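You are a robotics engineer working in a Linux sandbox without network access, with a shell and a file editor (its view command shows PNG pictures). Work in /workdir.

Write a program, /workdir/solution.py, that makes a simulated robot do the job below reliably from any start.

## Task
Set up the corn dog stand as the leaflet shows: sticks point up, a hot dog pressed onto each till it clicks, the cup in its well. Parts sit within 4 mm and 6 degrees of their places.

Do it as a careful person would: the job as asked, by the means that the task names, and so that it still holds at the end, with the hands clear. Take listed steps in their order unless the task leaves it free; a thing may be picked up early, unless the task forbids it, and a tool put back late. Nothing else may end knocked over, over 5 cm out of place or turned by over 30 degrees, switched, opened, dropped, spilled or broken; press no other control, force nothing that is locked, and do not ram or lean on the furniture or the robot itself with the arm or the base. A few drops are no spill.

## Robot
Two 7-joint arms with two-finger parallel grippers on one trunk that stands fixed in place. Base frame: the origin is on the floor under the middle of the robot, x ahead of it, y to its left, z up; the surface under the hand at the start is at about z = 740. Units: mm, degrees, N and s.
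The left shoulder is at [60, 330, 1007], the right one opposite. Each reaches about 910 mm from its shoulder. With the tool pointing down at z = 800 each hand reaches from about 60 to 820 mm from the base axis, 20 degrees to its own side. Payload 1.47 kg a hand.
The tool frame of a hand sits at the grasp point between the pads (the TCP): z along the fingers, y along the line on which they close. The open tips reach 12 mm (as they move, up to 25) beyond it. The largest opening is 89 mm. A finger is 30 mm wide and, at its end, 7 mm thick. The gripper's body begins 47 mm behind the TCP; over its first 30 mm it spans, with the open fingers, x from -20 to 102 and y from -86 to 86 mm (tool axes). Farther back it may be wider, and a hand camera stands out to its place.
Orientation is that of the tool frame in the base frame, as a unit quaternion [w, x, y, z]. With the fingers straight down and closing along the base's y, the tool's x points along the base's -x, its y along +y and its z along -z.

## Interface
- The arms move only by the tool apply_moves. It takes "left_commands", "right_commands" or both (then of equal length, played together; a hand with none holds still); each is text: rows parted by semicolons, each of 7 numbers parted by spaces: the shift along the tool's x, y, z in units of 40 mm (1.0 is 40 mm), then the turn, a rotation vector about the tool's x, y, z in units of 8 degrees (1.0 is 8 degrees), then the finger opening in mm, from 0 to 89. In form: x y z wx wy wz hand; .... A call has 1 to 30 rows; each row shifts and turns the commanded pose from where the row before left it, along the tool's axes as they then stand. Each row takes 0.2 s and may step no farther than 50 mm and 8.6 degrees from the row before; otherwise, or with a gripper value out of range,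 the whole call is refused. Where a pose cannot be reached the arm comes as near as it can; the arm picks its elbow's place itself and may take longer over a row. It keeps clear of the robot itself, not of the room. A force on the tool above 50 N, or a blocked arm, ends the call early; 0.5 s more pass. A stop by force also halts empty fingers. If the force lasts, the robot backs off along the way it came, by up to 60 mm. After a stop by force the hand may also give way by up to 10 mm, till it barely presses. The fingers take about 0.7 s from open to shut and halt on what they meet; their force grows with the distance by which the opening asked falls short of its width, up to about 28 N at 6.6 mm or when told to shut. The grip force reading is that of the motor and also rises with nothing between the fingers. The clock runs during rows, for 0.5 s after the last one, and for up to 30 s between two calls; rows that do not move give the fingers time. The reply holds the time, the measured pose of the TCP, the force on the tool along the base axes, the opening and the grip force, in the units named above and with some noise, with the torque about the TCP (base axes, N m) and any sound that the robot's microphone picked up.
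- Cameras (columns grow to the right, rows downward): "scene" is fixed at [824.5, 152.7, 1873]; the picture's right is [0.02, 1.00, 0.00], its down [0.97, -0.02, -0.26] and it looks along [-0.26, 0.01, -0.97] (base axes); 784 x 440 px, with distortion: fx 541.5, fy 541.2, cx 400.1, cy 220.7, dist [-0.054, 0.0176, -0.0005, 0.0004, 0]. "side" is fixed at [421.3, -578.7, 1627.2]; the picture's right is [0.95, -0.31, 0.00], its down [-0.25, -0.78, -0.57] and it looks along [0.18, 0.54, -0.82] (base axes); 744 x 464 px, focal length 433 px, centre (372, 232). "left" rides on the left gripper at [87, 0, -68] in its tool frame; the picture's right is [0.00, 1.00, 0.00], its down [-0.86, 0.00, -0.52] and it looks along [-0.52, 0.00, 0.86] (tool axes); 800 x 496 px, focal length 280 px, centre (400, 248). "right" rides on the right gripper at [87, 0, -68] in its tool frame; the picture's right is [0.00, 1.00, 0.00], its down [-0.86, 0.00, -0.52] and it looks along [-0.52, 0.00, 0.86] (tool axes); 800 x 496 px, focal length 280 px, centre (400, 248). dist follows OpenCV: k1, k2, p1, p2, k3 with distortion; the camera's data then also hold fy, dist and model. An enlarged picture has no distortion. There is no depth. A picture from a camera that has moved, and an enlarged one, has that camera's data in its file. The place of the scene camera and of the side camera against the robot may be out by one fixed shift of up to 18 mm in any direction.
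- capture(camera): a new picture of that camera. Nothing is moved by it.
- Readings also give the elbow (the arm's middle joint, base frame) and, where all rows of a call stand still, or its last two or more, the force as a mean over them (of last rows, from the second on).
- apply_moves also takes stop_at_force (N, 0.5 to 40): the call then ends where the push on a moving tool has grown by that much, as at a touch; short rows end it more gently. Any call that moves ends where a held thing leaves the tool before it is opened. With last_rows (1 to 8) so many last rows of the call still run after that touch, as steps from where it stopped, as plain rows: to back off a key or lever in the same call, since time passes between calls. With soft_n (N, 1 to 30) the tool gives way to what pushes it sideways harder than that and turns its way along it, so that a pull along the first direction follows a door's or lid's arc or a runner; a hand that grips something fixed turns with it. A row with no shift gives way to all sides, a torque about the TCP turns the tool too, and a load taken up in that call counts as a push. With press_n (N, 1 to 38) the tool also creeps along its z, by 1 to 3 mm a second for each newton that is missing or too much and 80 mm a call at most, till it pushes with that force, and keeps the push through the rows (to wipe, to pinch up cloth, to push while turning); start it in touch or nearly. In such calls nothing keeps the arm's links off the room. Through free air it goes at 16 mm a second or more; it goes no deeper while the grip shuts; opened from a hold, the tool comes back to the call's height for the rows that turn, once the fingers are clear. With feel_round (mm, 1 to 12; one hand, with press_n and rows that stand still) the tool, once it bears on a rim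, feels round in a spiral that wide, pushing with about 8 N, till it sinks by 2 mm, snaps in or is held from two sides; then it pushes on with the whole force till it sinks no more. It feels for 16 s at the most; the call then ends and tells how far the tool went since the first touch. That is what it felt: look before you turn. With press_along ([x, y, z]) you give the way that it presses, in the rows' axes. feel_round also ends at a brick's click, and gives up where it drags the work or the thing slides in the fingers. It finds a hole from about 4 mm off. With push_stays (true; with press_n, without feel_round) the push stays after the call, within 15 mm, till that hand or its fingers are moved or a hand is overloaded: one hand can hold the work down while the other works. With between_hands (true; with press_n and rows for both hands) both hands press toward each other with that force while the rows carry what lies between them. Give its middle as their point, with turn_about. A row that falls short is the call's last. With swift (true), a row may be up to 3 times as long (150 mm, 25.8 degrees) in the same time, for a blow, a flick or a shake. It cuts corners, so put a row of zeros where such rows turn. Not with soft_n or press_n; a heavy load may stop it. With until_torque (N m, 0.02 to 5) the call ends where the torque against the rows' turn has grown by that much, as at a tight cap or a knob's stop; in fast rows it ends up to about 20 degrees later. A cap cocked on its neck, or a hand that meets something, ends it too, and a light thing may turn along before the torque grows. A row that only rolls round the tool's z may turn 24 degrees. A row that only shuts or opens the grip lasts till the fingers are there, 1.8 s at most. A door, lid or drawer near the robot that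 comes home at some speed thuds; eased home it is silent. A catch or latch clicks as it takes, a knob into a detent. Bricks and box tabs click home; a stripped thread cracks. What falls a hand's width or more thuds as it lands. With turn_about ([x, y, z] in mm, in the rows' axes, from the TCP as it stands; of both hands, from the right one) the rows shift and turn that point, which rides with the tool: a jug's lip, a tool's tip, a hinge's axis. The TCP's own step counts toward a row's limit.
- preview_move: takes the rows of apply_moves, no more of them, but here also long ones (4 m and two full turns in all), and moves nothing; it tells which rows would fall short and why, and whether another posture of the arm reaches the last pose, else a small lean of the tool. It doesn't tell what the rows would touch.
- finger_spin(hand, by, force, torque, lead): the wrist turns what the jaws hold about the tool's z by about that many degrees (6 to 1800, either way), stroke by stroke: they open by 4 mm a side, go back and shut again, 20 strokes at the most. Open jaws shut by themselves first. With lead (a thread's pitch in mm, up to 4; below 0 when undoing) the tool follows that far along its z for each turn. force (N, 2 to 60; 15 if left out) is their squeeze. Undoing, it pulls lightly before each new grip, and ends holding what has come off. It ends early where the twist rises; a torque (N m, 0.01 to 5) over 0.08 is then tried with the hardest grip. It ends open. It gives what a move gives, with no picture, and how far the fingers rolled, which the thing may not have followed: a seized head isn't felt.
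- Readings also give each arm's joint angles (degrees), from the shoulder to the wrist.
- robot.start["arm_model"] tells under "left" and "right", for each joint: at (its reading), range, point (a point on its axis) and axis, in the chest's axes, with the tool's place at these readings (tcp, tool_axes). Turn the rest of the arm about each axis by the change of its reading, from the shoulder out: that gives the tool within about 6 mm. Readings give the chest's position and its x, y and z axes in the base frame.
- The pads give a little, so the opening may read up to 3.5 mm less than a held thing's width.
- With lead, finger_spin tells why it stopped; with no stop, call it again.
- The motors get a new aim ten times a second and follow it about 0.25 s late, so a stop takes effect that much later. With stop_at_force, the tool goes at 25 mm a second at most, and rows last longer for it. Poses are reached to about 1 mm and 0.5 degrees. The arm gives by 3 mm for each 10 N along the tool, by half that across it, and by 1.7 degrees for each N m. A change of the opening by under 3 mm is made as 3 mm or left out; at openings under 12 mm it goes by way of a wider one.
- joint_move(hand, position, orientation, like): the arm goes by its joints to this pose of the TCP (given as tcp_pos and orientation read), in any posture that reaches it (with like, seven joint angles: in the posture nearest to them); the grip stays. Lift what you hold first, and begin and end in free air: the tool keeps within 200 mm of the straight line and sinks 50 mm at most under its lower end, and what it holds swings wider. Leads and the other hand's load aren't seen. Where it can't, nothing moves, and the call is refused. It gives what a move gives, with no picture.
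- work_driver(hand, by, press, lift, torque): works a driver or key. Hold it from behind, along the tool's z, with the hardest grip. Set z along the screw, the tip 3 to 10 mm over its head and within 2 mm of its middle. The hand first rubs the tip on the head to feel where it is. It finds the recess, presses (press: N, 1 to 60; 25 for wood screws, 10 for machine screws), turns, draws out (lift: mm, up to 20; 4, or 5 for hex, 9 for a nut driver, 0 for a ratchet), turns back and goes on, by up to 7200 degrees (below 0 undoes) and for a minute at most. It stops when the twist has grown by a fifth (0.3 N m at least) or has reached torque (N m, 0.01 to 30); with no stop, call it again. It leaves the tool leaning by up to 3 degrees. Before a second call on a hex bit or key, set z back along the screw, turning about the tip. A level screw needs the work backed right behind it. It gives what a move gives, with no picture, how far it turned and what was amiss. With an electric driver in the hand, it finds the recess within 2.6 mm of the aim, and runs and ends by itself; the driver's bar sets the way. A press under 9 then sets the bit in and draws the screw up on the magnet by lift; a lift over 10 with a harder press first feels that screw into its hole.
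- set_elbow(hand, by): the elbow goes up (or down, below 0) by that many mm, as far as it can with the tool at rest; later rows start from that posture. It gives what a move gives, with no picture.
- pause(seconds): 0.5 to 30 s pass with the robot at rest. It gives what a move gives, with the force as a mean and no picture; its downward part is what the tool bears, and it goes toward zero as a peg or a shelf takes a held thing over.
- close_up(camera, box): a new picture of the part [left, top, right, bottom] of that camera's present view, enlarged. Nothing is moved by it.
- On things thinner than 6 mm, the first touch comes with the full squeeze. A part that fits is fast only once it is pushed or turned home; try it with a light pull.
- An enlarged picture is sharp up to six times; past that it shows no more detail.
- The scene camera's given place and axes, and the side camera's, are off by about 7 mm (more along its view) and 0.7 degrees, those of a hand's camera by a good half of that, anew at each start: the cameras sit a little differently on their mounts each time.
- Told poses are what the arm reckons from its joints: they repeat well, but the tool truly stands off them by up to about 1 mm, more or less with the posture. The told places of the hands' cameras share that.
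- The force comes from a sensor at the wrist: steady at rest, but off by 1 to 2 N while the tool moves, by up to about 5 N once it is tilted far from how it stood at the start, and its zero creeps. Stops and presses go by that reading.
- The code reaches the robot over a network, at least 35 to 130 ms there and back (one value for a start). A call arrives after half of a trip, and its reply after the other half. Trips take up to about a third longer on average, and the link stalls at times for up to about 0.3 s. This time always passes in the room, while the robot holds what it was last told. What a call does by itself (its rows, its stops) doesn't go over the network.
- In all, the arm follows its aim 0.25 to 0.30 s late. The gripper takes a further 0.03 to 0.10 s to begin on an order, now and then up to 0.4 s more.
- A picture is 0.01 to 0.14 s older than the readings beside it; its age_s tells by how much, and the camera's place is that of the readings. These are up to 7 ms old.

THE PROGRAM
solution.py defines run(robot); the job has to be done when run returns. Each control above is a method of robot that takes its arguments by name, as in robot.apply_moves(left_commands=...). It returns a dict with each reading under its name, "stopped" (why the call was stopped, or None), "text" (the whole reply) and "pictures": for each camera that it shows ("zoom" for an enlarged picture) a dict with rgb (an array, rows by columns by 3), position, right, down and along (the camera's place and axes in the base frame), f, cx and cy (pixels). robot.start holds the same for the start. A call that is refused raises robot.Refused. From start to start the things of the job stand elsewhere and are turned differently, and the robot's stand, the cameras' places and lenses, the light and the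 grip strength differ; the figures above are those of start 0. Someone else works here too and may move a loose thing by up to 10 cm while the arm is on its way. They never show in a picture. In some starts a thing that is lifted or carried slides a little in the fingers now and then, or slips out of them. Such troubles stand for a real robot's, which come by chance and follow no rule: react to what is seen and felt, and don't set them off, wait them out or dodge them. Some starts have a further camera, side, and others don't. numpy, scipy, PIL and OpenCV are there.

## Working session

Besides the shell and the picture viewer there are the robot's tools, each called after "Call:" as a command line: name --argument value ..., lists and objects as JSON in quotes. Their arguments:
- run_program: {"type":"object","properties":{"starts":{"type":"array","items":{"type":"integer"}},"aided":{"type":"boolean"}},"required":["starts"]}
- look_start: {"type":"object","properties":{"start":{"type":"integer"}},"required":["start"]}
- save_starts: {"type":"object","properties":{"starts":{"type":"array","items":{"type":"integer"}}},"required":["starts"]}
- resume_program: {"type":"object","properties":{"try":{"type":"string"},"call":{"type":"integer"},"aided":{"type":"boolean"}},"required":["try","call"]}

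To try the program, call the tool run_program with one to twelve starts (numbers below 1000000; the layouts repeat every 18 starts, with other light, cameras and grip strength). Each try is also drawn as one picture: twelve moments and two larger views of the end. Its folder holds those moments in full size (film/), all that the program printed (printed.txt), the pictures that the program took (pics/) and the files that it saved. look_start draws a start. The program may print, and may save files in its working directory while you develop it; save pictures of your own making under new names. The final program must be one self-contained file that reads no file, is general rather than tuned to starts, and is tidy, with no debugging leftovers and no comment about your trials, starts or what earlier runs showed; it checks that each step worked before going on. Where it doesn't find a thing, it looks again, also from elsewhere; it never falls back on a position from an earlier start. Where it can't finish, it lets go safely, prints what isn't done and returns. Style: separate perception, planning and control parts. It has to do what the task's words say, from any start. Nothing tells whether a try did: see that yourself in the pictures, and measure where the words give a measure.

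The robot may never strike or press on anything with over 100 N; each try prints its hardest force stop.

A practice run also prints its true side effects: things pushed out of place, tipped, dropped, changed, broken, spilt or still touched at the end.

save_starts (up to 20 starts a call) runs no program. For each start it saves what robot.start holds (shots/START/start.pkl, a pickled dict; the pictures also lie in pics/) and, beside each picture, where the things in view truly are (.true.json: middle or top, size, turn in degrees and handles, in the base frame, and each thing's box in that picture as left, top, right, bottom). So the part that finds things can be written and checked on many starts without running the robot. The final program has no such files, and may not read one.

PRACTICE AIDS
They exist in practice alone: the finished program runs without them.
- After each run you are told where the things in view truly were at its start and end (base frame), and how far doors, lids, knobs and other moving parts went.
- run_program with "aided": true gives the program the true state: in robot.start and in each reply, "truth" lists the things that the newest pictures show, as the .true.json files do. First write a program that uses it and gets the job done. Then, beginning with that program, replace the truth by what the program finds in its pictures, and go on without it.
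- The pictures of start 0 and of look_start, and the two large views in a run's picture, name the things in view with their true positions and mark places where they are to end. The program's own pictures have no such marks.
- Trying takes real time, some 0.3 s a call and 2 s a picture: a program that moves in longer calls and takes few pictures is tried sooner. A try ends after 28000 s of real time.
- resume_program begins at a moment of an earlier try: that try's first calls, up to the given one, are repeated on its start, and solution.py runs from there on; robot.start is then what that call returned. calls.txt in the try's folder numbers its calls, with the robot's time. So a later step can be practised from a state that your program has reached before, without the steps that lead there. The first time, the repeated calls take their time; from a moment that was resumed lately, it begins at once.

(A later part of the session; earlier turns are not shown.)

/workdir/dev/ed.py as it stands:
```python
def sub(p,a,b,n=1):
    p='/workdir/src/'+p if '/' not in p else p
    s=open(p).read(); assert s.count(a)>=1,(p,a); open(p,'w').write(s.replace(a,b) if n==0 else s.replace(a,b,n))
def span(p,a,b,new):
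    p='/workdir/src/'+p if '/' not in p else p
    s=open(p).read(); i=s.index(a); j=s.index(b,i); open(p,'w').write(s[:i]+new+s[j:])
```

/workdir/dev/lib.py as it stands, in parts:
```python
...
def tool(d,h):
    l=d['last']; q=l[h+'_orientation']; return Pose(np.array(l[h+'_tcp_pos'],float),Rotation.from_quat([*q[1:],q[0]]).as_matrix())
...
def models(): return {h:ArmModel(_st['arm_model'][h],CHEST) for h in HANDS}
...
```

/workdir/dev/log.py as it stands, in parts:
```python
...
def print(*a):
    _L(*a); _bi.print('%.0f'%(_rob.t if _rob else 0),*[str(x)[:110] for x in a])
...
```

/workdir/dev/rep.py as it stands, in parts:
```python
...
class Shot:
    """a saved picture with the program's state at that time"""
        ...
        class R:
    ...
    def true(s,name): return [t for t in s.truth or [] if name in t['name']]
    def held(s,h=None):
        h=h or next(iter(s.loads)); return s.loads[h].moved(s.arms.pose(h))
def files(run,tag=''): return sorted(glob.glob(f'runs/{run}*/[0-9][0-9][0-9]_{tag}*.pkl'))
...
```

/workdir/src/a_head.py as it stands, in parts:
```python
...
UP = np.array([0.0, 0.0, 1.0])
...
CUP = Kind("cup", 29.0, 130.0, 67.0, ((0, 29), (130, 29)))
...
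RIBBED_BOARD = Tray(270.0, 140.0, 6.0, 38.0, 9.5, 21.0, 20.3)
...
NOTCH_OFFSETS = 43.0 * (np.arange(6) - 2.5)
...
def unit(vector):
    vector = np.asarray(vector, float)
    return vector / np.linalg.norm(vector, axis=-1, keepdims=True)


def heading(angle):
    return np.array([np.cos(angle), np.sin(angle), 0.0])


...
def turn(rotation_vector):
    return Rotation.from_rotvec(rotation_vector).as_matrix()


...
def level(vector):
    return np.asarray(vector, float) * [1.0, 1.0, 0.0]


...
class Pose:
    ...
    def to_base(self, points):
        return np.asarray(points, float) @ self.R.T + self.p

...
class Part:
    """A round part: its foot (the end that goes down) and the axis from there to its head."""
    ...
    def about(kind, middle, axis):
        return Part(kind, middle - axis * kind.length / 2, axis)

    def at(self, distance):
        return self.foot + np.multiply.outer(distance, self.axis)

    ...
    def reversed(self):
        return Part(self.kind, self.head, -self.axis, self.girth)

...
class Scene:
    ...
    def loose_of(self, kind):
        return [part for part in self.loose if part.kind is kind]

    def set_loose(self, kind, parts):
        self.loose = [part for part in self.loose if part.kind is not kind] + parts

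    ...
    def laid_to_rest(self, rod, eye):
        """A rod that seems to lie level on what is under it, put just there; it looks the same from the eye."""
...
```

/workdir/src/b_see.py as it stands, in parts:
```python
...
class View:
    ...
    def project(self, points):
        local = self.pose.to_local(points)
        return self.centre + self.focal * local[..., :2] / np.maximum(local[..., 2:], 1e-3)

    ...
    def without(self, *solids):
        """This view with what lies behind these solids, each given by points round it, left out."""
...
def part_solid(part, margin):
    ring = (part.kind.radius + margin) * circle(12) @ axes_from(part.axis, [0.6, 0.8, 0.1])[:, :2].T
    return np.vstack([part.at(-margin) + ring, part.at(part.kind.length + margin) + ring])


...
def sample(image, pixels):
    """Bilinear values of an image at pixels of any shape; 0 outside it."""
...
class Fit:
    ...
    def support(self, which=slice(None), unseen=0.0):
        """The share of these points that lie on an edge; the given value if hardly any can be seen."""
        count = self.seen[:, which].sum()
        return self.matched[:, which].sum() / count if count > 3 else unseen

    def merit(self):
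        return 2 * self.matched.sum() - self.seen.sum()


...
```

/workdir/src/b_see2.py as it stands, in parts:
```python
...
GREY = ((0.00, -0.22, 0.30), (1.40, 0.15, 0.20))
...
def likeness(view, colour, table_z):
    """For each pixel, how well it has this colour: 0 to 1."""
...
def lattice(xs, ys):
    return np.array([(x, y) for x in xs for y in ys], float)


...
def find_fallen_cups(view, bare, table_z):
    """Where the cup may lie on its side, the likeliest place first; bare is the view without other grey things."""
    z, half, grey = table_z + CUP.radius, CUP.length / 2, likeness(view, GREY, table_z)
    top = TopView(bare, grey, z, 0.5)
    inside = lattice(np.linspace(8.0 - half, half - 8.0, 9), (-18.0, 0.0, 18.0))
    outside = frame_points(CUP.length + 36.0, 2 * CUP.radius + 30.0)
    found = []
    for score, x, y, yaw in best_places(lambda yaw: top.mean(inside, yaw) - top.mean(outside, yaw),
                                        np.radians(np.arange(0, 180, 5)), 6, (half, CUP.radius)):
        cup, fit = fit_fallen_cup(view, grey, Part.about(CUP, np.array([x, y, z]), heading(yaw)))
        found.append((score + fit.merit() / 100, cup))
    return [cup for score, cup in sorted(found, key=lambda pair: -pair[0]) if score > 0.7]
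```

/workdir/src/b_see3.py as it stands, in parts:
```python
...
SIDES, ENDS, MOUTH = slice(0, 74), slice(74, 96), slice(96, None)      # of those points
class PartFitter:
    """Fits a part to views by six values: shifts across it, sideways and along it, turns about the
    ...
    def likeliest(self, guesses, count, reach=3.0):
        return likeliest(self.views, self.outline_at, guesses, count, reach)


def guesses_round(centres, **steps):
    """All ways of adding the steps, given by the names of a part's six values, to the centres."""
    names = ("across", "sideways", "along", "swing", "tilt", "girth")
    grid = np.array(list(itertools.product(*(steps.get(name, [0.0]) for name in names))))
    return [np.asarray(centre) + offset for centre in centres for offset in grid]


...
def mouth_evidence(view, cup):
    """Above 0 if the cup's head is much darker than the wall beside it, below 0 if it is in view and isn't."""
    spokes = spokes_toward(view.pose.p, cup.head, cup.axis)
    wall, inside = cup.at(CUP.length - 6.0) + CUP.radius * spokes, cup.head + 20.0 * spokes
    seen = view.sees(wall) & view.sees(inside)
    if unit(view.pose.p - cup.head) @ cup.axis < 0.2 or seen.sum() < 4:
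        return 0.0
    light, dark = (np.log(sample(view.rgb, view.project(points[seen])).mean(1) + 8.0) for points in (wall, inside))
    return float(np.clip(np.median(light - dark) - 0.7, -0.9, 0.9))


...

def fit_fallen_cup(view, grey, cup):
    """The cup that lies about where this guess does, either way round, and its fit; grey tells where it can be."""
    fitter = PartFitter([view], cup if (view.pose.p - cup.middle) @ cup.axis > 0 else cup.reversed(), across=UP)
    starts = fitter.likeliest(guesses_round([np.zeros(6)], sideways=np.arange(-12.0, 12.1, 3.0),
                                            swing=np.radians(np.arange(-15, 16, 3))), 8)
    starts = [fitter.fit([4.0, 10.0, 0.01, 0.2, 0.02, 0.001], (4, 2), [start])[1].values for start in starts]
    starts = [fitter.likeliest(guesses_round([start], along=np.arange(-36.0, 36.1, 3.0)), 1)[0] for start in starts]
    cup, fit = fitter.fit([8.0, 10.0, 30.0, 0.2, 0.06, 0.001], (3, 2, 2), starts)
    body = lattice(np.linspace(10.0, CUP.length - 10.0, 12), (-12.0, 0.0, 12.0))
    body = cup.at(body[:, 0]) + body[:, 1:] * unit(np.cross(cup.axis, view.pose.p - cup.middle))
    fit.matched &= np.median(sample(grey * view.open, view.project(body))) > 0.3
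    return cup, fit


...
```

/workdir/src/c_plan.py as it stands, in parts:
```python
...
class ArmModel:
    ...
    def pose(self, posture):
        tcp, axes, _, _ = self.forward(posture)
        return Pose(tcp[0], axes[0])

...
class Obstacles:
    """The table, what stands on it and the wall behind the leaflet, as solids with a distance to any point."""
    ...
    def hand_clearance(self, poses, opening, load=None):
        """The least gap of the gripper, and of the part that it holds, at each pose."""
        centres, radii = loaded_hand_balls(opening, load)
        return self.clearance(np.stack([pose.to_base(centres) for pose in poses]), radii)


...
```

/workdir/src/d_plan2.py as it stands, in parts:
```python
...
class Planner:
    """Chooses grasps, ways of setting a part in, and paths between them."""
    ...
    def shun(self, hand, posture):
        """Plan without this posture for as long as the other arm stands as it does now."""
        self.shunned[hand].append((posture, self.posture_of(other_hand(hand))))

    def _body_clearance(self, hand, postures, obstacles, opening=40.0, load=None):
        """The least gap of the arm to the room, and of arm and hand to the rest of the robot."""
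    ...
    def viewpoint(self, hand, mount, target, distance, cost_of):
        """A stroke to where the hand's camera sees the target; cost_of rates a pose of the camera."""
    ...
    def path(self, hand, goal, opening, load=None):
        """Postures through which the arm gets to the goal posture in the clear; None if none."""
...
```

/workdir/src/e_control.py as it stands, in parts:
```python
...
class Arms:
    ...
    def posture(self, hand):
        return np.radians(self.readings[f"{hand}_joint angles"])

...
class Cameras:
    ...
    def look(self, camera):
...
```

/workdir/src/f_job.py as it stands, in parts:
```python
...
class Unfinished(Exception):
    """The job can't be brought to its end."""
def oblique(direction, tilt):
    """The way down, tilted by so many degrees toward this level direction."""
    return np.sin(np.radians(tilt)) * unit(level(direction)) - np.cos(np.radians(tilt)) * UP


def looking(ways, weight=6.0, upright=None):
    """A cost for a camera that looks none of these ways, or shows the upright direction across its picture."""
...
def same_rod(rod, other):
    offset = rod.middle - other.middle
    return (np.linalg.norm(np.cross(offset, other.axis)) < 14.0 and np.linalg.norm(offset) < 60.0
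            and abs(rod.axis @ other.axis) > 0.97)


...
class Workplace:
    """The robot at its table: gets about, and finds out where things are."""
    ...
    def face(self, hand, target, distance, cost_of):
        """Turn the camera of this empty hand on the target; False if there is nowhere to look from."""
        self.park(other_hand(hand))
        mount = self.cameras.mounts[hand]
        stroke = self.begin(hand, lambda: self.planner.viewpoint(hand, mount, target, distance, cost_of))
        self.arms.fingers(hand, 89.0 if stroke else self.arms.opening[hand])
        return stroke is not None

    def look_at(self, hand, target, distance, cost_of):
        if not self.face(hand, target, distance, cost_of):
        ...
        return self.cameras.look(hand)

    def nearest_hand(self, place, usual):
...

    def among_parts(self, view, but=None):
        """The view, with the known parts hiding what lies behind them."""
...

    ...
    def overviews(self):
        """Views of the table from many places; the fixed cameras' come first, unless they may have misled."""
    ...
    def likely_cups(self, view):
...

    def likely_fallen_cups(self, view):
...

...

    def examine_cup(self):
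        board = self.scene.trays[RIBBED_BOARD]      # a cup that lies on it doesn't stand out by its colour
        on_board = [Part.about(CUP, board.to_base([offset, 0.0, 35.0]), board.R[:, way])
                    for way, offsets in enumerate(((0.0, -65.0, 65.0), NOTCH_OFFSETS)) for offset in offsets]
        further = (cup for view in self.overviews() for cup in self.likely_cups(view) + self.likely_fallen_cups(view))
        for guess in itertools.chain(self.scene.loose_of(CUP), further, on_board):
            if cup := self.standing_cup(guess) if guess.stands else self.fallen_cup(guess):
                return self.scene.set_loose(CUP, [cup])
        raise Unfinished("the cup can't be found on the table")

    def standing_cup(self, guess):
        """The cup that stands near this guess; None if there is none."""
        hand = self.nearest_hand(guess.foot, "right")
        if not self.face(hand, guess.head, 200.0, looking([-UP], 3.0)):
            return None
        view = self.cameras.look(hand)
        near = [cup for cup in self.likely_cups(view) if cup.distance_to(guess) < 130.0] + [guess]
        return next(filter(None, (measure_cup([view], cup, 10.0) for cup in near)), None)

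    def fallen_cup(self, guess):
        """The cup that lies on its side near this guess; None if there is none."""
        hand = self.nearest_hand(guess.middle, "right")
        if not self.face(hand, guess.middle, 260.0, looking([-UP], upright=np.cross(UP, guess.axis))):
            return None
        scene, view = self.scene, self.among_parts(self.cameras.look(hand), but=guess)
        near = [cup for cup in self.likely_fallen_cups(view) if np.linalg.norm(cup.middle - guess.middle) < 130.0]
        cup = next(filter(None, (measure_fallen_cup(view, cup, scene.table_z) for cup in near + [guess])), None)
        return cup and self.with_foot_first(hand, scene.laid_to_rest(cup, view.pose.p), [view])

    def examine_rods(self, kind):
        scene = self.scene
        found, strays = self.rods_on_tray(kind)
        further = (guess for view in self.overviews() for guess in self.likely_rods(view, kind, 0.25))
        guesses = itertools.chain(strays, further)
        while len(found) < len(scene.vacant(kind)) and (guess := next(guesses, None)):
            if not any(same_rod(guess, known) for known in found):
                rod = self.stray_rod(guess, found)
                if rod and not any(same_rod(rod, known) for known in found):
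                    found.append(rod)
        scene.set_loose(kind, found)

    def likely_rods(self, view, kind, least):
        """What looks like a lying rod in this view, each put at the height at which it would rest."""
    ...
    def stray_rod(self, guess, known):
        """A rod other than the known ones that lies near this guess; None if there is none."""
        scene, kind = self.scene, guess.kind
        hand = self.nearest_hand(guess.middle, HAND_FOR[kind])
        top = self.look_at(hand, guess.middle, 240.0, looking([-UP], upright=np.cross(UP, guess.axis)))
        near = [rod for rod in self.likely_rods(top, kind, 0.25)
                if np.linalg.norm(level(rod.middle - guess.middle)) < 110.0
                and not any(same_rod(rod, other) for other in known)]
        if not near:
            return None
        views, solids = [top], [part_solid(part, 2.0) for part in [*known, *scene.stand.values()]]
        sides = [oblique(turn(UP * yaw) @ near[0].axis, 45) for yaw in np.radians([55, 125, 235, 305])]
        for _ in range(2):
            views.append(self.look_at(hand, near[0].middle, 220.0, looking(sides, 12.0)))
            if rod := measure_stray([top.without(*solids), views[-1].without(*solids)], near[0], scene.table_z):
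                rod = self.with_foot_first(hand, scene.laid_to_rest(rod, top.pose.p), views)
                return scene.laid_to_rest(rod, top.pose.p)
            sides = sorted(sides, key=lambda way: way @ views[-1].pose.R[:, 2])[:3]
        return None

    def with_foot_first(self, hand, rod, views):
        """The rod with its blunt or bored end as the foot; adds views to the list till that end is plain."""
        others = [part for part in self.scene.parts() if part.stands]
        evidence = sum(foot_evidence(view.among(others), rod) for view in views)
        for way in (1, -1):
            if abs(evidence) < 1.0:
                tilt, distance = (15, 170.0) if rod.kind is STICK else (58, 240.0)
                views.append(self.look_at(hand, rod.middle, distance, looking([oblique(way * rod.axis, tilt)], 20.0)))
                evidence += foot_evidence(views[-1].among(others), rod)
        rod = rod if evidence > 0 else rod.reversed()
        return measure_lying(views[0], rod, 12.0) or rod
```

```bash
cd /workdir && cat > dev/cuplog.sh <<'E'
#!/bin/sh
grep -h "DROP\|measure_fallen\|measure_cup\|foot_ev.*\|TAKE\|Setback\|Not fin\|SHOVE\|measure_lying cup\|in_hand cup\|fingers<take" runs/$1/log.txt | grep -v "hot dog\|stick " | tac | awk -v n=${2:-1} '{print} /DROP/{if(++c==n) exit}' | tac | cut -c1-170 | sed 's/  */ /g; s/measure_//; s/g1.0. //; s/ v\[.*//' | awk '/foot_ev/{printf "%s ",$3; next} {print}' | head -${3:-22}
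E
chmod +x dev/cuplog.sh; for r in 7 8 10; do echo "--- $r"; dev/cuplog.sh 027_start$r 1 16; done; python - <<'E'
import cv2,glob,numpy as np
ims=[]
for r,tags in ((7,('fixed_v','take')),(8,('fixed_v','standing_cup')),(10,('fallen_cup','take'))):
    for tag in tags:
        f=[x for x in sorted(glob.glob(f'runs/027_start{r}/[0-9]*_*.png')) if tag in x][-1]; print(f)
        i=cv2.imread(f); ims.append(cv2.resize(cv2.copyMakeBorder(i,0,max(0,496-i.shape[0]),0,max(0,800-i.shape[1]),0)[:496,:800],None,fx=.75,fy=.75,interpolation=cv2.INTER_AREA))
cv2.imwrite('/tmp/m.png',np.hstack([np.vstack(ims[i:i+2]) for i in (0,2,4)]))
E
```

```text
--- 7
!! DROP cup [ 693.7 -184.4 853.4]
 . fallen_cup None 41/74 2/11 6/11 0/0
 . fallen_cup None 44/74 3/11 11/11 0/0
 . fallen_cup None 35/74 0/11 8/11 0/0
 . fallen_cup None 48/74 2/11 5/11 0/0
 . fallen_cup None 35/74 6/11 3/11 0/0
 . fallen_cup cup mid [ 676.1 -350.3 786.4] ax [-55. -16. 0.] no truth 66/74 7/11 7/11 0/0
0.00 0.67 -0.71  . lying cup mid [ 674.9 -350.2 790. ] ax [55. 16. -0.] g0.98 no truth 68/74 9/11 6/11 0/0
== TAKE cup right [ 674.9 -350.2 790. ] cost 6.1 lean 10 foot [100.5 0. 25.5]
 434 830.8 fingers<take r [ 341. -620.5 1072.4] F [ 0.1 -0.1 -0.1] w 67.0 0.1 
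 . lying cup mid [ 675.8 -349.9 790.1] ax [55. 17. -0.] no truth 61/74 6/11 5/11 0/0
 439 839.0 fingers<take r [ 712. -339.2 797.7] F [ 0.2 0.2 -0.4] w 0.0 21.9 
Setback: the fingers missed the cup.
 . fallen_cup cup mid [ 646.1 -366.2 784. ] ax [-55. -16. 2.] g0.98 no truth 56/74 7/11 4/11 0/0
0.00 0.72 -0.71  . lying cup mid [ 645.5 -366.4 784.1] ax [-55. -16. 2.] g0.98 no truth 64/74 4/11 8/11 0/0
== TAKE cup right [ 645.5 -366.4 784.1] cost 4.4 lean 40 foot [78.1 -0. 78.1]
--- 8
!! DROP cup [699.2 130.1 848. ]
 . fallen_cup None 41/74 4/11 11/11 0/0
 . fallen_cup None 42/74 1/11 6/11 0/0
 . fallen_cup cup mid [840.4 15.4 775.6] ax [-56. -10. -3.] err [143.4 -85.6 -29.4] tilt 0 43/74 4/11 10/11 0/0
0.00 0.00 -0.62 --- 10
!! DROP cup [585.7 -27.1 845.5]
 . fallen_cup cup mid [581.6 23.4 773.6] ax [ 6. -57. -2.] err [ -1.4 5.4 -15.4] tilt 69 43/74 9/11 3/11 0/0
0.00 0.00 -0.74  . lying cup mid [580.6 34.6 769. ] ax [-6. 57. 0.] err [ -2.4 16.6 -20. ] tilt 69 64/74 8/11 3/11 0/0
== TAKE cup right [580.6 34.6 769. ] cost 7.8 lean 0 foot [48.1 0. 5.9]
 338 561.6 fingers<take r [ 340.6 -620.4 1072.6] F [ 0. -0.8 -0.2] w 66.8 0.0 
Setback: the cup isn't where it was.
 . fallen_cup cup mid [581.6 21.9 771.7] ax [-6. 57. 5.] err [ -1.4 3.9 -17.3] tilt 69 42/74 2/11 10/11 0/0
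0.00 0.41 0.00  . lying cup mid [581.7 22. 771.7] ax [-6. 57. 5.] err [ -1.3 4. -17.3] tilt 69 60/74 7/11 8/11 0/0
== TAKE cup right [581.7 22. 771.7] cost 7.5 lean 0 foot [65. -0. 5.9]
 356 602.3 fingers<take r [ 340.9 -621. 1072. ] F [-0.2 -0.5 -0.3] w 66.8 0.0 
Setback: the cup isn't where it was.
 . fallen_cup cup mid [581.9 23.8 776.3] ax [ 6. -57. -0.] err [ -1.1 5.8 -12.7] tilt 69 47/74 6/11 4/11 0/0
0.00 0.00 -0.72  . lying cup mid [581.9 23.8 776.2] ax [-6. 57. 0.] err [ -1.1 5.8 -12.8] tilt 69 62/74 4/11 7/11 0/0
== TAKE cup right [581.9 23.8 776.2] cost 7.7 lean 0 foot [65. 0. 5.9]
 373 641.7 fingers<take r [ 340.7 -620.3 1072.4] F [-0.2 -0.5 -0.5] w 66.8 0.0 
Setback: the cup isn't where it was.
runs/027_start7/129_fixed_views.png
runs/027_start7/133_take.png
runs/027_start8/089_fixed_views.png
runs/027_start8/006_standing_cup.png
runs/027_start10/114_fallen_cup.png
runs/027_start10/117_take.png
```

View /tmp/m.png

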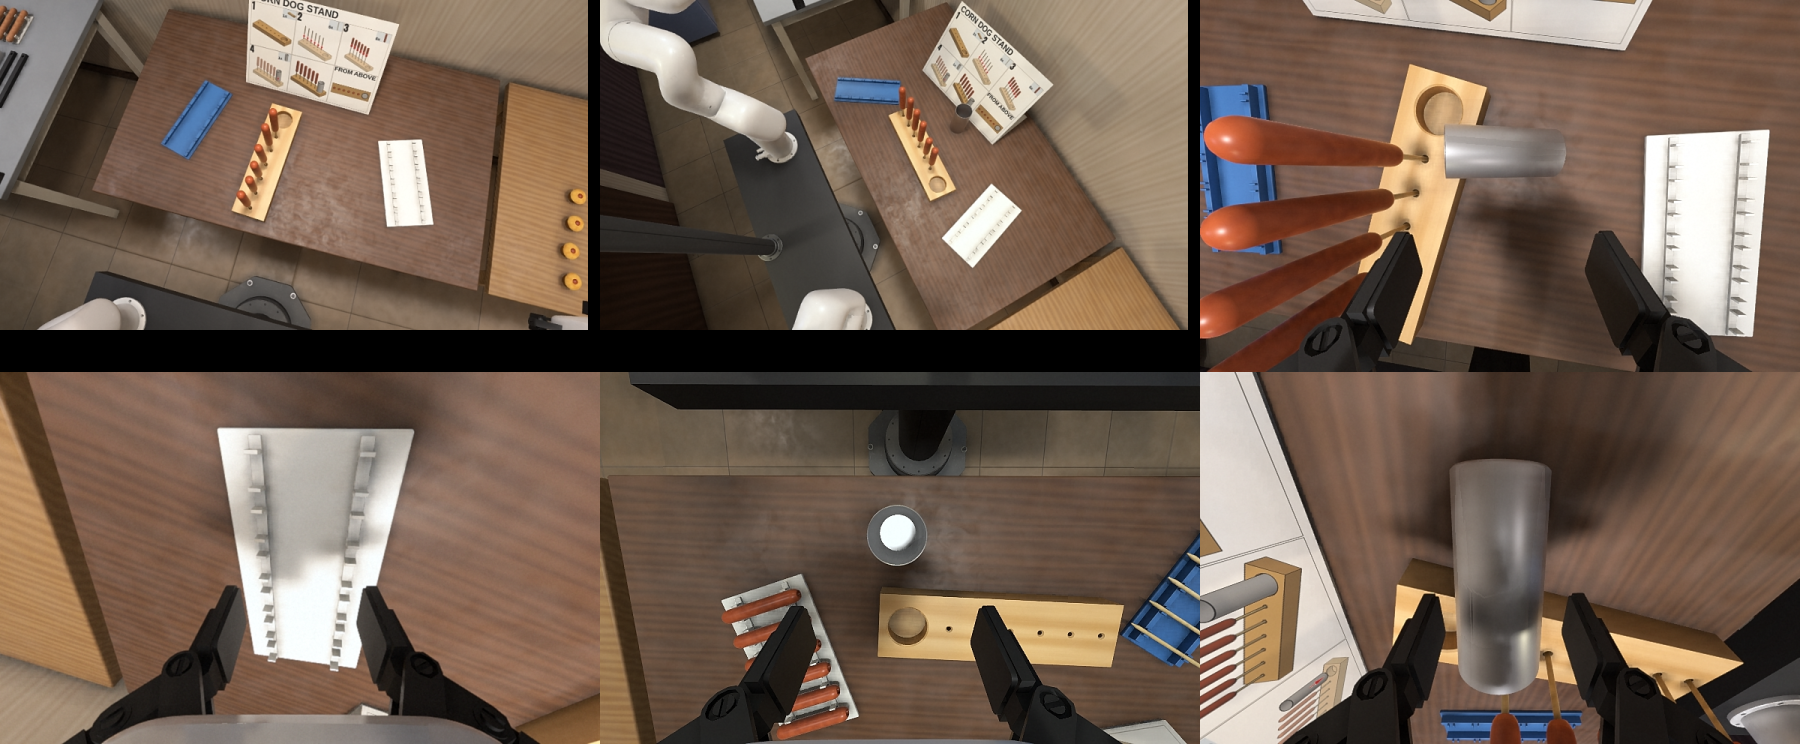

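```bash
cd /workdir && cat > /tmp/e.py <<'E'
exec(open('dev/ed.py').read())
s=open('src/b_see3.py').read(); s=s[:s.index('def fit_fallen_cup')]+'''def fit_fallen_cup(view, cup):
    """The cup that lies level about where this guess does, either way round, and its fit."""
    fitter = PartFitter([view], cup if (view.pose.p - cup.middle) @ cup.axis > 0 else cup.reversed(), across=UP)
    starts = fitter.likeliest(guesses_round([np.zeros(6)], sideways=np.arange(-12.0, 12.1, 3.0),
                                            swing=np.radians(np.arange(-15, 16, 3))), 8)
    starts = [fitter.fit([12.0, 10.0, 0.01, 0.2, 0.1, 0.001], (5, 2), [start])[1].values for start in starts]
    starts = [fitter.likeliest(guesses_round([start], along=np.arange(-36.0, 36.1, 3.0)), 1)[0] for start in starts]
    return fitter.fit([12.0, 10.0, 30.0, 0.2, 0.1, 0.001], (3, 2, 2), starts)


def fills_outline(view, image, cup):
    """Is the image mostly bright where the view shows this cup?"""
    body = lattice(np.linspace(10.0, CUP.length - 10.0, 12), (-12.0, 0.0, 12.0))
    body = cup.at(body[:, 0]) + body[:, 1:] * unit(np.cross(cup.axis, view.pose.p - cup.middle))
    return np.median(sample(image * view.open, view.project(body))) > 0.3


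def measure_fallen_cup(views, cup, table_z):
    """The cup that lies at any height and slant where the first view shows this guess, or None."""
    cup = fit_fallen_cup(views[0], cup)[0]
    cup = cup if (views[-1].pose.p - cup.middle) @ cup.axis > 0 else cup.reversed()
    fitter = PartFitter(views, cup, across=views[0].pose.p - cup.middle)
    starts = fitter.likeliest(guesses_round([np.zeros(6)], across=np.arange(-21.0, 46.0, 3.0),
                                            tilt=np.radians(np.arange(-36, 37, 3))), 8)
    starts = [fitter.likeliest(guesses_round([start], along=np.arange(-24.0, 24.1, 3.0)), 1)[0] for start in starts]
    cup, fit = fitter.fit([20.0, 4.0, 20.0, 0.05, 0.3, 0.001], (5, 3, 2, 2), starts)
    plain = (fit.matched.sum(1) > np.maximum(0.65 * fit.seen.sum(1), 35)).all() and fit.support(ENDS) > 0.5
    return cup if plain and all(fills_outline(view, likeness(view, GREY, table_z), cup) for view in views) else None
'''
open('src/b_see3.py','w').write(s)
sub('b_see3.py','''    return float(np.clip(np.median(light - dark) - 0.7, -0.9, 0.9))''','''    return float(2.0 * (np.median(light - dark) - 0.7))''')
sub('b_see3.py','''"""Above 0 if the cup's head is much darker than the wall beside it, below 0 if it is in view and isn't."""''','''"""Above 1 if the cup's head is far darker than the wall beside it, below 0 if it is in view and isn't."""''')
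sub('b_see2.py','''fit_fallen_cup(view, grey, Part.about(CUP, np.array([x, y, z]), heading(yaw)))
        found.append((score + fit.merit() / 100, cup))''','''fit_fallen_cup(view, Part.about(CUP, np.array([x, y, z]), heading(yaw)))
        found.append((fills_outline(view, grey, cup) * (score + fit.merit() / 100), cup))''')
span('f_job.py','    def examine_cup(self):','    def standing_cup','''    def examine_cup(self):
        for guess in self.cup_guesses():
            if cup := self.standing_cup(guess) if guess.stands else self.fallen_cup(guess):
                return self.scene.set_loose(CUP, [cup])
        raise Unfinished("the cup can't be found on the table")

    def cup_guesses(self):
        """Where the cup was, where it may stand, and where it may lie."""
        yield from self.scene.loose_of(CUP)
        views = []
        for view in self.overviews():
            views.append(view)
            yield from self.likely_cups(view)
        for view in views:
            yield from self.likely_fallen_cups(view)
        board = self.scene.trays[RIBBED_BOARD]      # on this it doesn't stand out by its colour
        for way, offsets in enumerate(((0.0, -65.0, 65.0), NOTCH_OFFSETS)):
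            yield from (Part.about(CUP, board.to_base([offset, 0.0, 35.0]), board.R[:, way]) for offset in offsets)

''')
span('f_job.py','    def fallen_cup(self','    def examine_rods','''    def fallen_cup(self, guess):
        """The cup that lies on its side near this guess; None if there is none."""
        hand = self.nearest_hand(guess.middle, "right")
        if not self.face(hand, guess.middle, 260.0, looking([-UP], upright=np.cross(UP, guess.axis))):
            return None
        top = self.among_parts(self.cameras.look(hand), but=guess)
        near = [cup for cup in self.likely_fallen_cups(top) if np.linalg.norm(cup.middle - guess.middle) < 130.0]
        return self.measure_all_round(hand, top, [*near, guess][0], measure_fallen_cup)

''')
span('f_job.py','''        top = self.look_at(hand, guess.middle, 240.0, looking([-UP], upright=np.cross(UP, guess.axis)))
        near =''','''    def with_foot_first''','''        if not self.face(hand, guess.middle, 240.0, looking([-UP], upright=np.cross(UP, guess.axis))):
            return None
        top = self.cameras.look(hand)
        near = [rod for rod in self.likely_rods(top, kind, 0.25)
                if np.linalg.norm(level(rod.middle - guess.middle)) < 110.0
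                and not any(same_rod(rod, other) for other in known)]
        return self.measure_all_round(hand, top, near[0], measure_stray, known) if near else None

    def measure_all_round(self, hand, top, guess, measure, known=()):
        """The lying part that the top view shows at the guess, measured with views from its sides; or None."""
        scene, views = self.scene, [top]
        solids = [part_solid(part, 2.0) for part in [*known, *scene.stand.values()]]
        sides = [oblique(turn(UP * yaw) @ guess.axis, 45) for yaw in np.radians([55, 125, 235, 305])]
        for _ in range(2):
            views.append(self.look_at(hand, guess.middle, 220.0, looking(sides, 12.0)))
            if part := measure([top.without(*solids), views[-1].without(*solids)], guess, scene.table_z):
                part = self.with_foot_first(hand, scene.laid_to_rest(part, top.pose.p), views)
                return scene.laid_to_rest(part, top.pose.p)
            sides = sorted(sides, key=lambda way: way @ views[-1].pose.R[:, 2])[:3]
        return None

''')
sub('f_job.py','top = self.among_parts(self.cameras.look(hand), but=guess)','top = self.cameras.look(hand)')
E
python /tmp/e.py; cat > /tmp/a.py <<'E'
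exec(open('dev/rep.py').read())
_fit=PartFitter.fit
def pf(self,*a,**k):
    global LAST; r=_fit(self,*a,**k); LAST=r[1]; return r
PartFitter.fit=pf
F=files('026','fallen_cup')+files('027','fallen_cup')
for f in F[int(sys.argv[1])::2]:
    n=int(f.split('/')[-1][:3]); d=os.path.dirname(f)
    nxt=[g for k in (1,2) for g in glob.glob(d+'/%03d_with_foot*.pkl'%(n+k))]
    if not nxt: continue
    s=Shot('',f); v=s.view; t=s.true('cup')
    tgt=v.pose.p+260*(v.pose.R[:,2]-0.15*v.pose.R[:,1])
    near=[c for c in Workplace.likely_fallen_cups(s,v) if np.linalg.norm(c.middle-tgt)<130]
    g=near[0] if near else Part.about(CUP,level(tgt)+775*UP,unit(level(v.pose.R[:,1])))
    out=''
    for x in nxt:
        v2=Shot('',x).view
        r=measure_fallen_cup([v,v2],g,740)
        out+=' | %s %s %.2f'%(('%s %d'%(np.round(r.middle-t[0]['centre']) if t else 'FALSE',90-abs(np.degrees(np.arcsin(r.axis[2])))) if r else None),(100*LAST.matched.sum(1)//LAST.seen.sum(1)),LAST.support(ENDS))
    print(f.split('start')[1][:6],t[0]['tilt'] if t else '-',len(near),out,flush=True)
E
(OMP_NUM_THREADS=1 python /tmp/a.py 0 > /tmp/o1 &  OMP_NUM_THREADS=1 python /tmp/a.py 1 > /tmp/o2; wait); cat /tmp/o1 /tmp/o2 | sort | sed 's/  */ /g; s/\. / /g;s/\.\]/]/g'
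```

```text
1/027_ 90 1 | [0 1 0] 89 [86 87] 0.73 | [1 1 2] 89 [78 91] 0.68
1/037_ 79 2 | [ 0 -1 2] 79 [94 88] 0.93 | [ 0 -1 2] 78 [95 98] 0.93
1/047_ 90 0 | None [56 39] 0.61 | None [53 68] 0.51
1/053_ 90 0 | None [53 45] 0.41 | None [59 33] 0.39
1/057_ 90 0 | None [58 46] 0.36 | None [51 51] 0.43
1/063_ 90 0 | None [44 56] 0.45 | None [61 50] 0.59
10/080 69 1 | None [97 31] 0.73 | [ 0 1 -0] 69 [88 90] 0.61
10/085 69 1 | [ 0 1 -1] 69 [91 94] 0.82 | None [98 17] 0.70
10/090 69 1 | None [98 37] 0.70 | [0 2 0] 69 [88 92] 0.70
10/098 69 1 | None [97 26] 0.75 | [0 2 0] 69 [87 93] 0.70
10/109 69 1 | None [98 25] 0.73 | [ 0 2 -0] 69 [88 96] 0.73
10/114 69 1 | None [83 35] 0.77 | [ 0 2 -0] 69 [86 91] 0.59
12/071 90 1 | [-1 0 -0] 88 [93 74] 0.77 | [-1 0 0] 89 [95 97] 0.95
12/078 90 3 | [ 0 -1 1] 89 [76 97] 0.68 | [-0 -0 1] 89 [79 92] 0.61
12/085 90 1 | [-0 -0 0] 89 [75 92] 0.73 | [ 1 1 -0] 89 [70 92] 0.75
2/027_ 90 1 | [ 0 -0 0] 89 [86 82] 0.68 | [ 1 -1 0] 89 [87 95] 0.91
2/037_ 90 2 | [ 0 -0 -0] 89 [91 90] 0.86 | [ 0 -0 0] 89 [89 91] 0.80
2/041_ 90 3 | [ 2 -0 -1] 89 [92 93] 0.89 | [0 0 2] 89 [86 88] 0.73
2/045_ 90 1 | [1 2 0] 89 [91 71] 0.82 | [ 2 0 -1] 89 [78 89] 0.86
3/026_ 90 1 | [ 2 1 -1] 89 [75 91] 0.84 | [1 2 0] 89 [80 95] 0.82
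3/036_ 90 0 | None [70 0] 0.41
3/037_ 90 1 | None [73 53] 0.64 | [-0 2 0] 89 [91 97] 0.82
4/026_ 90 2 | None [61 54] 0.25 | None [62 25] 0.25
5/080_ 90 1 | [ 0 0 -2] 89 [78 98] 0.86 | [ 2 1 -2] 89 [73 89] 0.73
5/095_ 90 1 | [-1 -0 -0] 89 [75 89] 0.82 | [-2 -0 -0] 89 [78 96] 0.73
6/076_ 90 1 | [-1 1 -1] 89 [72 98] 0.84 | [-0 1 1] 89 [71 91] 0.84
7/086_ 90 1 | [ 0 1 -0] 89 [75 96] 0.93 | [ 0 1 -0] 89 [73 94] 0.93
7/105_ - 0 | None [22 50] 0.27 | None [47 36] 0.50
7/110_ - 0 | None [44 42] 0.39 | None [48 44] 0.45
7/115_ - 0 | None [39 37] 0.50 | None [46 55] 0.43
7/120_ - 0 | None [50 41] 0.30 | None [34 47] 0.39
7/125_ - 0 | None [33 50] 0.43 | None [46 35] 0.43
7/130_ - 0 | None [46 37] 0.41 | None [39 55] 0.45
8/071_ 90 1 | [ 0 -0 0] 89 [73 96] 0.77 | [ 2 0 -0] 89 [76 89] 0.82
8/076_ 90 1 | [-0 -0 -0] 89 [ 84 100] 0.98 | [-0 0 1] 89 [81 99] 0.95
8/083_ 90 1 | [ 1 0 -1] 89 [93 95] 0.95 | [1 0 0] 89 [94 92] 0.95
8/091_ 0 0 | None [89 0] 0.64
8/092_ 0 0 | None [51 35] 0.39 | None [49 46] 0.43/tmp/a.py:19: RuntimeWarning: divide by zero encountered in floor_divide
  out+=' | %s %s %.2f'%(('%s %d'%(np.round(r.middle-t[0]['centre']) if t else 'FALSE',90-abs(np.degrees(np.arcsin(r.axis[2])))) if r else None),(100*LAST.matched.sum(1)//LAST.seen.sum(1)),LAST.support(ENDS))
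/tmp/a.py:19: RuntimeWarning: divide by zero encountered in floor_divide
  out+=' | %s %s %.2f'%(('%s %d'%(np.round(r.middle-t[0]['centre']) if t else 'FALSE',90-abs(np.degrees(np.arcsin(r.axis[2])))) if r else None),(100*LAST.matched.sum(1)//LAST.seen.sum(1)),LAST.support(ENDS))
```

```bash
cd /workdir && cat > /tmp/e.py <<'E'
exec(open('dev/ed.py').read())
sub('b_see3.py','''    cup = fit_fallen_cup(views[0], cup)[0]
''','''    sight = unit(views[0].pose.p - cup.middle)
    cup, _ = max((fit_fallen_cup(views[0], Part(CUP, cup.foot + rise * sight, cup.axis)) for rise in (0.0, 18.0, 36.0)),
                 key=lambda pair: pair[1].merit())
''')
sub('b_see3.py','across=views[0].pose.p - cup.middle)\n    starts = fitter.likeliest(guesses_round([np.zeros(6)], across=np.arange(-21.0, 46.0, 3.0),','across=sight)\n    starts = fitter.likeliest(guesses_round([np.zeros(6)], across=np.arange(-30.0, 31.0, 3.0),')
E
python /tmp/e.py; grep -B32 -A3 "nowhere to look" runs/027_start7/log.txt | cut -c1-175 | sed 's/  */ /g'; echo; grep -B28 -m1 "^stand" runs/027_start12/log.txt | cut -c1-175 | sed 's/  */ /g' | head -14
```

```text
 . check_in_hand stick mid [500.3 64.2 886.2] ax [-0. 0. 57.] g0.98 err [ 0.3 -0.8 0.2] tilt 0 | False 38/50 6/11 0/0 0/0 v[ 0. -0.1 0.1 -0.1 -0. -2.4] 
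 123 212.1 J travel<look_from_side r [ 560.3 -258.9 1123.2] F [ 0. -0.6 0.1] w 88.8 0.0 
 124 214.4 J travel<look_from_side r [422. -39.6 920. ] F [-0.5 -0.1 0. ] w 88.8 0.1 
 125 PIC 038_look_from_side right
 126 216.9 J travel<park r [ 558.3 -255.7 1116.3] F [ 0. -0.3 -0.1] w 88.8 0.0 
 127 219.3 J travel<park r [ 340.5 -621.1 1072.4] F [-0.3 -0.1 0.5] w 88.8 0.0 
 . measure_block [608.7 57.3 776.1] -3.6 | 1.00 
 . measure_in_hand stick mid [500. 65.1 886.9] ax [-0. -0. 57.] g0.98 err [-0. 0.1 0.9] tilt 0 101/103 19/22 11/11 0/0 v[-0.8 -0.3 0.9 0.1 0.1 -2.7] 
 128 222.5 lower_in<set_in l [495.7 80.1 879.2] F [1.6 0.1 0.2] w 5.5 26.8 
 129 226.2 lower_in<set_in l [496. 79.8 845.5] F [1.1 0. 0.4] w 5.5 27.0 STOP 16 
 130 227.5 fingers<let_go l [496. 79.7 845.5] F [ 1.2 -0. 0.5] w 20.0 0.0 
 131 229.1 let_go<lower_in l [481.3 129.8 863.7] F [1.2 0. 0.6] w 20.0 0.1 
 132 PIC 039_confirm left
 . measure_standing stick mid [500.2 65.2 821.1] ax [-0. 0. 57.] g0.98 err [0.2 1.2 0.1] tilt 0 55/60 0/0 8/11 0/0 v[-0. 0.1 0. 0.1 -0.3 -1.9] 
== TAKE stick left [798.4 296.3 760.6] cost 2.2 lean 40 foot [65.1 0. 78.6]
 133 234.8 J travel<take l [781.4 275.2 838.3] F [ 0. 0.2 -0.1] w 20.0 0.1 
 134 PIC 040_take left
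 . measure_lying stick mid [796.8 297. 760.7] ax [-15. -55. -0.] g0.97 err [-0.2 -0. -0.3] tilt 90 74/74 11/11 11/11 0/0 v[ 0.1 1.7 -0.2 -0. 0. 0.8] 
 135 235.8 take<take_or_move l [779.1 274. 838.2] F [ 0.5 0.1 -0.3] w 20.0 0.0 
 136 238.8 take<take_or_move l [788.1 273.4 778.6] F [ 0.1 0. -0.3] w 20.0 0.0 
 137 240.2 fingers<take l [787.9 273.4 778.4] F [ 0.1 -0.1 -0.2] w 5.9 26.3 
 138 PIC 041_take left
 . check_in_hand stick mid [796.7 296.4 760.6] ax [-15. -55. 0.] g1.00 err [-0.3 -0.6 -0.4] tilt 90 | True 48/53 11/11 0/0 0/0 v[ 0. -0. 0.6 -0.1 -0. 0.1] 
 139 242.2 take<take_or_move l [787.9 273.6 838.8] F [ 0.3 0.1 -0.5] w 5.9 26.8 
 140 245.0 J travel<bring_near l [517.4 169.3 972.7] F [ 0.2 0.3 -0.1] w 5.9 26.8 
 141 247.3 J travel<bring_near l [450.4 49.7 910.4] F [ 0.1 0.1 -0.5] w 5.9 26.6 
 142 PIC 042_bring_near left
 . measure_block [609.1 57.1 776.2] -3.8 | 0.99 
 . check_in_hand stick mid [454.3 67.1 885.2] ax [ 0. 0. 57.] g0.99 err [-0.7 0.1 0.2] tilt 0 | False 39/53 4/11 0/0 0/0 v[-0. 0.3 -0.7 0.1 0. -1.5] 
 143 249.1 J travel<look_from_side r [ 341.2 -620.5 1072.1] F [ 0.1 0. -0.1] w 88.8 0.1 
 144 251.0 J travel<look_from_side r [ 341.2 -620.5 1072.1] F [-0.1 0. -0.2] w 88.8 0.0 
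 145 253.1 J travel<look_from_side r [ 341.2 -620.5 1072. ] F [ 0.1 -0.4 -0.1] w 88.8 0.0 
Setback: the right hand has nowhere to look from.
 146 255.0 J travel<put_aside l [479.4 129.6 930.9] F [ 0. -0.2 -0.7] w 5.9 27.0 
 147 256.3 J travel<put_aside l [506.4 193.3 969.1] F [ 0.5 0. -0.1] w 5.9 27.2 
 148 257.6 J travel<put_aside l [554.5 265.1 896.2] F [ 0.6 -0.1 -0.2] w 5.9 26.6 

 97 167.9 J travel<bring_near l [456.6 100.7 870. ] F [-0.4 0.1 -0.1] w 5.6 26.6 
 98 169.4 J travel<bring_near l [476.2 -26.5 926.2] F [-0.2 -0.1 -0.4] w 5.6 26.8 
 99 170.9 J travel<bring_near l [518.2 -40.2 942.3] F [ 0. 0.4 -0.3] w 5.6 26.8 
 100 172.5 J travel<bring_near l [496.3 71.4 908.2] F [ 0.1 0.3 -0.6] w 5.6 26.8 
 101 PIC 031_bring_near left
 . measure_block [495.5 45.8 776.1] 54.5 | 0.96 
 . check_in_hand stick mid [512. 69.7 885.5] ax [-0. 0. 57.] g1.02 err [0. 0.7 0.5] tilt 0 | True 43/47 11/11 0/0 0/0 v[-0. -0.1 -0.1 -0.1 0. 1.7] 
 102 174.4 lower_in<set_in l [496.2 70.3 879. ] F [-0.2 0.3 -0.3] w 5.6 26.5 
 103 178.2 lower_in<set_in l [496.4 70.7 844.5] F [0. 0.4 0.1] w 5.6 26.9 STOP 16 
 104 179.4 fingers<let_go l [496.4 70.7 844.5] F [-0.1 0.2 -0.2] w 20.0 0.1 
 105 181.0 let_go<lower_in l [444.5 75.9 862.6] F [ 0. 0.2 -0.4] w 20.0 0.1 
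 106 PIC 032_confirm left
 . measure_standing None 51/58 0/0 3/11 0/0 v[ 0. 0. -0. 0.1 0.3 -0.4] 
 107 182.5 J travel<park l [444. 76. 922.8] F [-0.1 0.2 -0.2] w 20.0 0.0 
```

```bash
cd /workdir && cat > /tmp/a.py <<'E'
exec(open('dev/rep.py').read())
s=Shot('027_start7',42); pl=Planner(s.scene,s.arms.models,s.arms.posture)
across=s.tool.R[:,1]; tgt=s.held('left').at(50.)
for k in range(5):
    st=pl.viewpoint('right',s.cameras.mounts['right'],tgt,230.,looking([oblique(w*across,70) for w in (1,-1)]))
    t=time.time(); p=pl.path('right',st.posture,88.8)
    ob=Obstacles(s.scene); Q=np.linspace(s.arms.posture('right'),st.posture,12)
    print('%.2f'%st.cost,st.poses[0].p,st.poses[0].R[:,2]*100,np.degrees(st.posture),p and len(p),'%.1fs'%(time.time()-t)); print('   ',pl._body_clearance('right',Q,ob,88.8),ob.hand_clearance([pl.models['right'].pose(q) for q in Q],88.8)[-5:])
    pl.shun('right',st.posture)
print(np.degrees(s.arms.posture('left')),s.tool.R[:,2])
E
OMP_NUM_THREADS=1 python /tmp/a.py; grep -B12 -A2 "finds no way" runs/025_start115/log.txt | cut -c1-150 | sed 's/  */ /g'
```

```text
1.12 [312.   66.3 856.2] [99.9 -0.4  4.5] [ 71.8  34.6  18.4 130.5 -96.2 101.6 163. ] None 0.4s
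    [ 204.   203.6  203.2  142.9   55.5  -35.2 -123.8 -141.1 -125.1  -91.5  -61.7   20.2] [128.3 116.7  76.1  73.5  47.2]
1.20 [312.   66.3 856.2] [99.9 -0.4  4.5] [ 92.5  33.1  -2.9 130.4 -90.   91.  163.5] None 0.4s
    [ 204.   203.8  203.6  145.6   57.9  -33.3 -119.9 -131.3 -126.9  -95.9  -56.9   20.2] [126.5 112.   74.6  72.3  47.2]
1.15 [263.8  51.6 911.6] [ 95.3  19.5 -23.4] [ 47.    4.2  45.  148.3 -93.3  76.2  68.7] None 0.4s
    [ 204.   204.   204.1  138.    57.7  -27.6 -104.4 -113.4  -97.9  -67.6  -52.3   42.5] [171.9 144.9 134.2 120.5 102.1]
1.15 [263.8  51.6 911.6] [ 95.3  19.5 -23.4] [ -8.8 -18.1  98.4 148.4 -84.7  57.   68.4] None 0.4s
    [ 204.   204.3  201.5  132.7   54.8  -21.3 -112.9 -120.  -116.6  -74.7  -39.4   42.5] [184.8 136.1 123.3 137.1 102.1]
1.16 [263.8  51.6 911.6] [ 95.3  19.5 -23.4] [ 14.8  13.6  78.3 148.5 -97.3  85.6  67.9] None 0.5s
    [ 204.   203.9  199.9  130.6   47.4  -41.9 -134.4 -115.7  -93.   -68.2  -55.4   42.5] [146.3 134.5 118.7 107.6 102.1]
[ 45.9  29.4   9.5  93.8 -39.2  95.3 -37.7] [ 0.2  0.7 -0.6]
 . measure_standing stick mid [454.3 67. 821.5] ax [-0. 0. 57.] g1.01 54/55 0/0 22/22 0/0 v[-0. -0.2 -0. -0.1 -0.4 0.6] 
 280 460.4 press_on<set_in r [437.4 74.1 982.1] F [ 0.2 -1.2 -0.2] w 20.4 27.5 
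 281 462.4 press_on<set_in r [437. 75.8 957.8] F [ 0.2 -1. -0.3] w 20.4 27.9 
 282 465.9 press_on<set_in r [437.8 74.7 911.8] F [ 0.2 -1. 1.2] w 20.0 27.8 STOP 14 
 283 468.2 push_till_click<press_on r [438.2 74.7 910.2] F [ 0. -0.6 1.7] w 20.0 28.0 STOP 8 snap
 284 469.0 press_on<set_in r [436.4 74.1 910.8] F [ 1.4 -1. -0.9] w 20.0 27.8 
 285 470.1 fingers<let_go r [436.5 74.1 910.9] F [ 0.7 -1.1 -0.1] w 30.0 0.0 
 286 471.8 let_go<press_on r [391.2 93.3 928. ] F [ 0.1 -1.3 0.2] w 30.0 0.0 
 REFUSED it found no way there; nothing moved
 REFUSED it found no way there; nothing moved
 REFUSED it found no way there; nothing moved
 REFUSED it found no way there; nothing moved
Setback: the right arm finds no way.
 287 476.4 J travel<park r [ 306.7 -340. 1224.6] F [ 0.2 -1.3 -0.7] w 30.0 0.0 
 288 479.2 J travel<park r [ 340.7 -620.8 1072.1] F [-0.3 -0.6 0. ] w 30.0 0.1 
```

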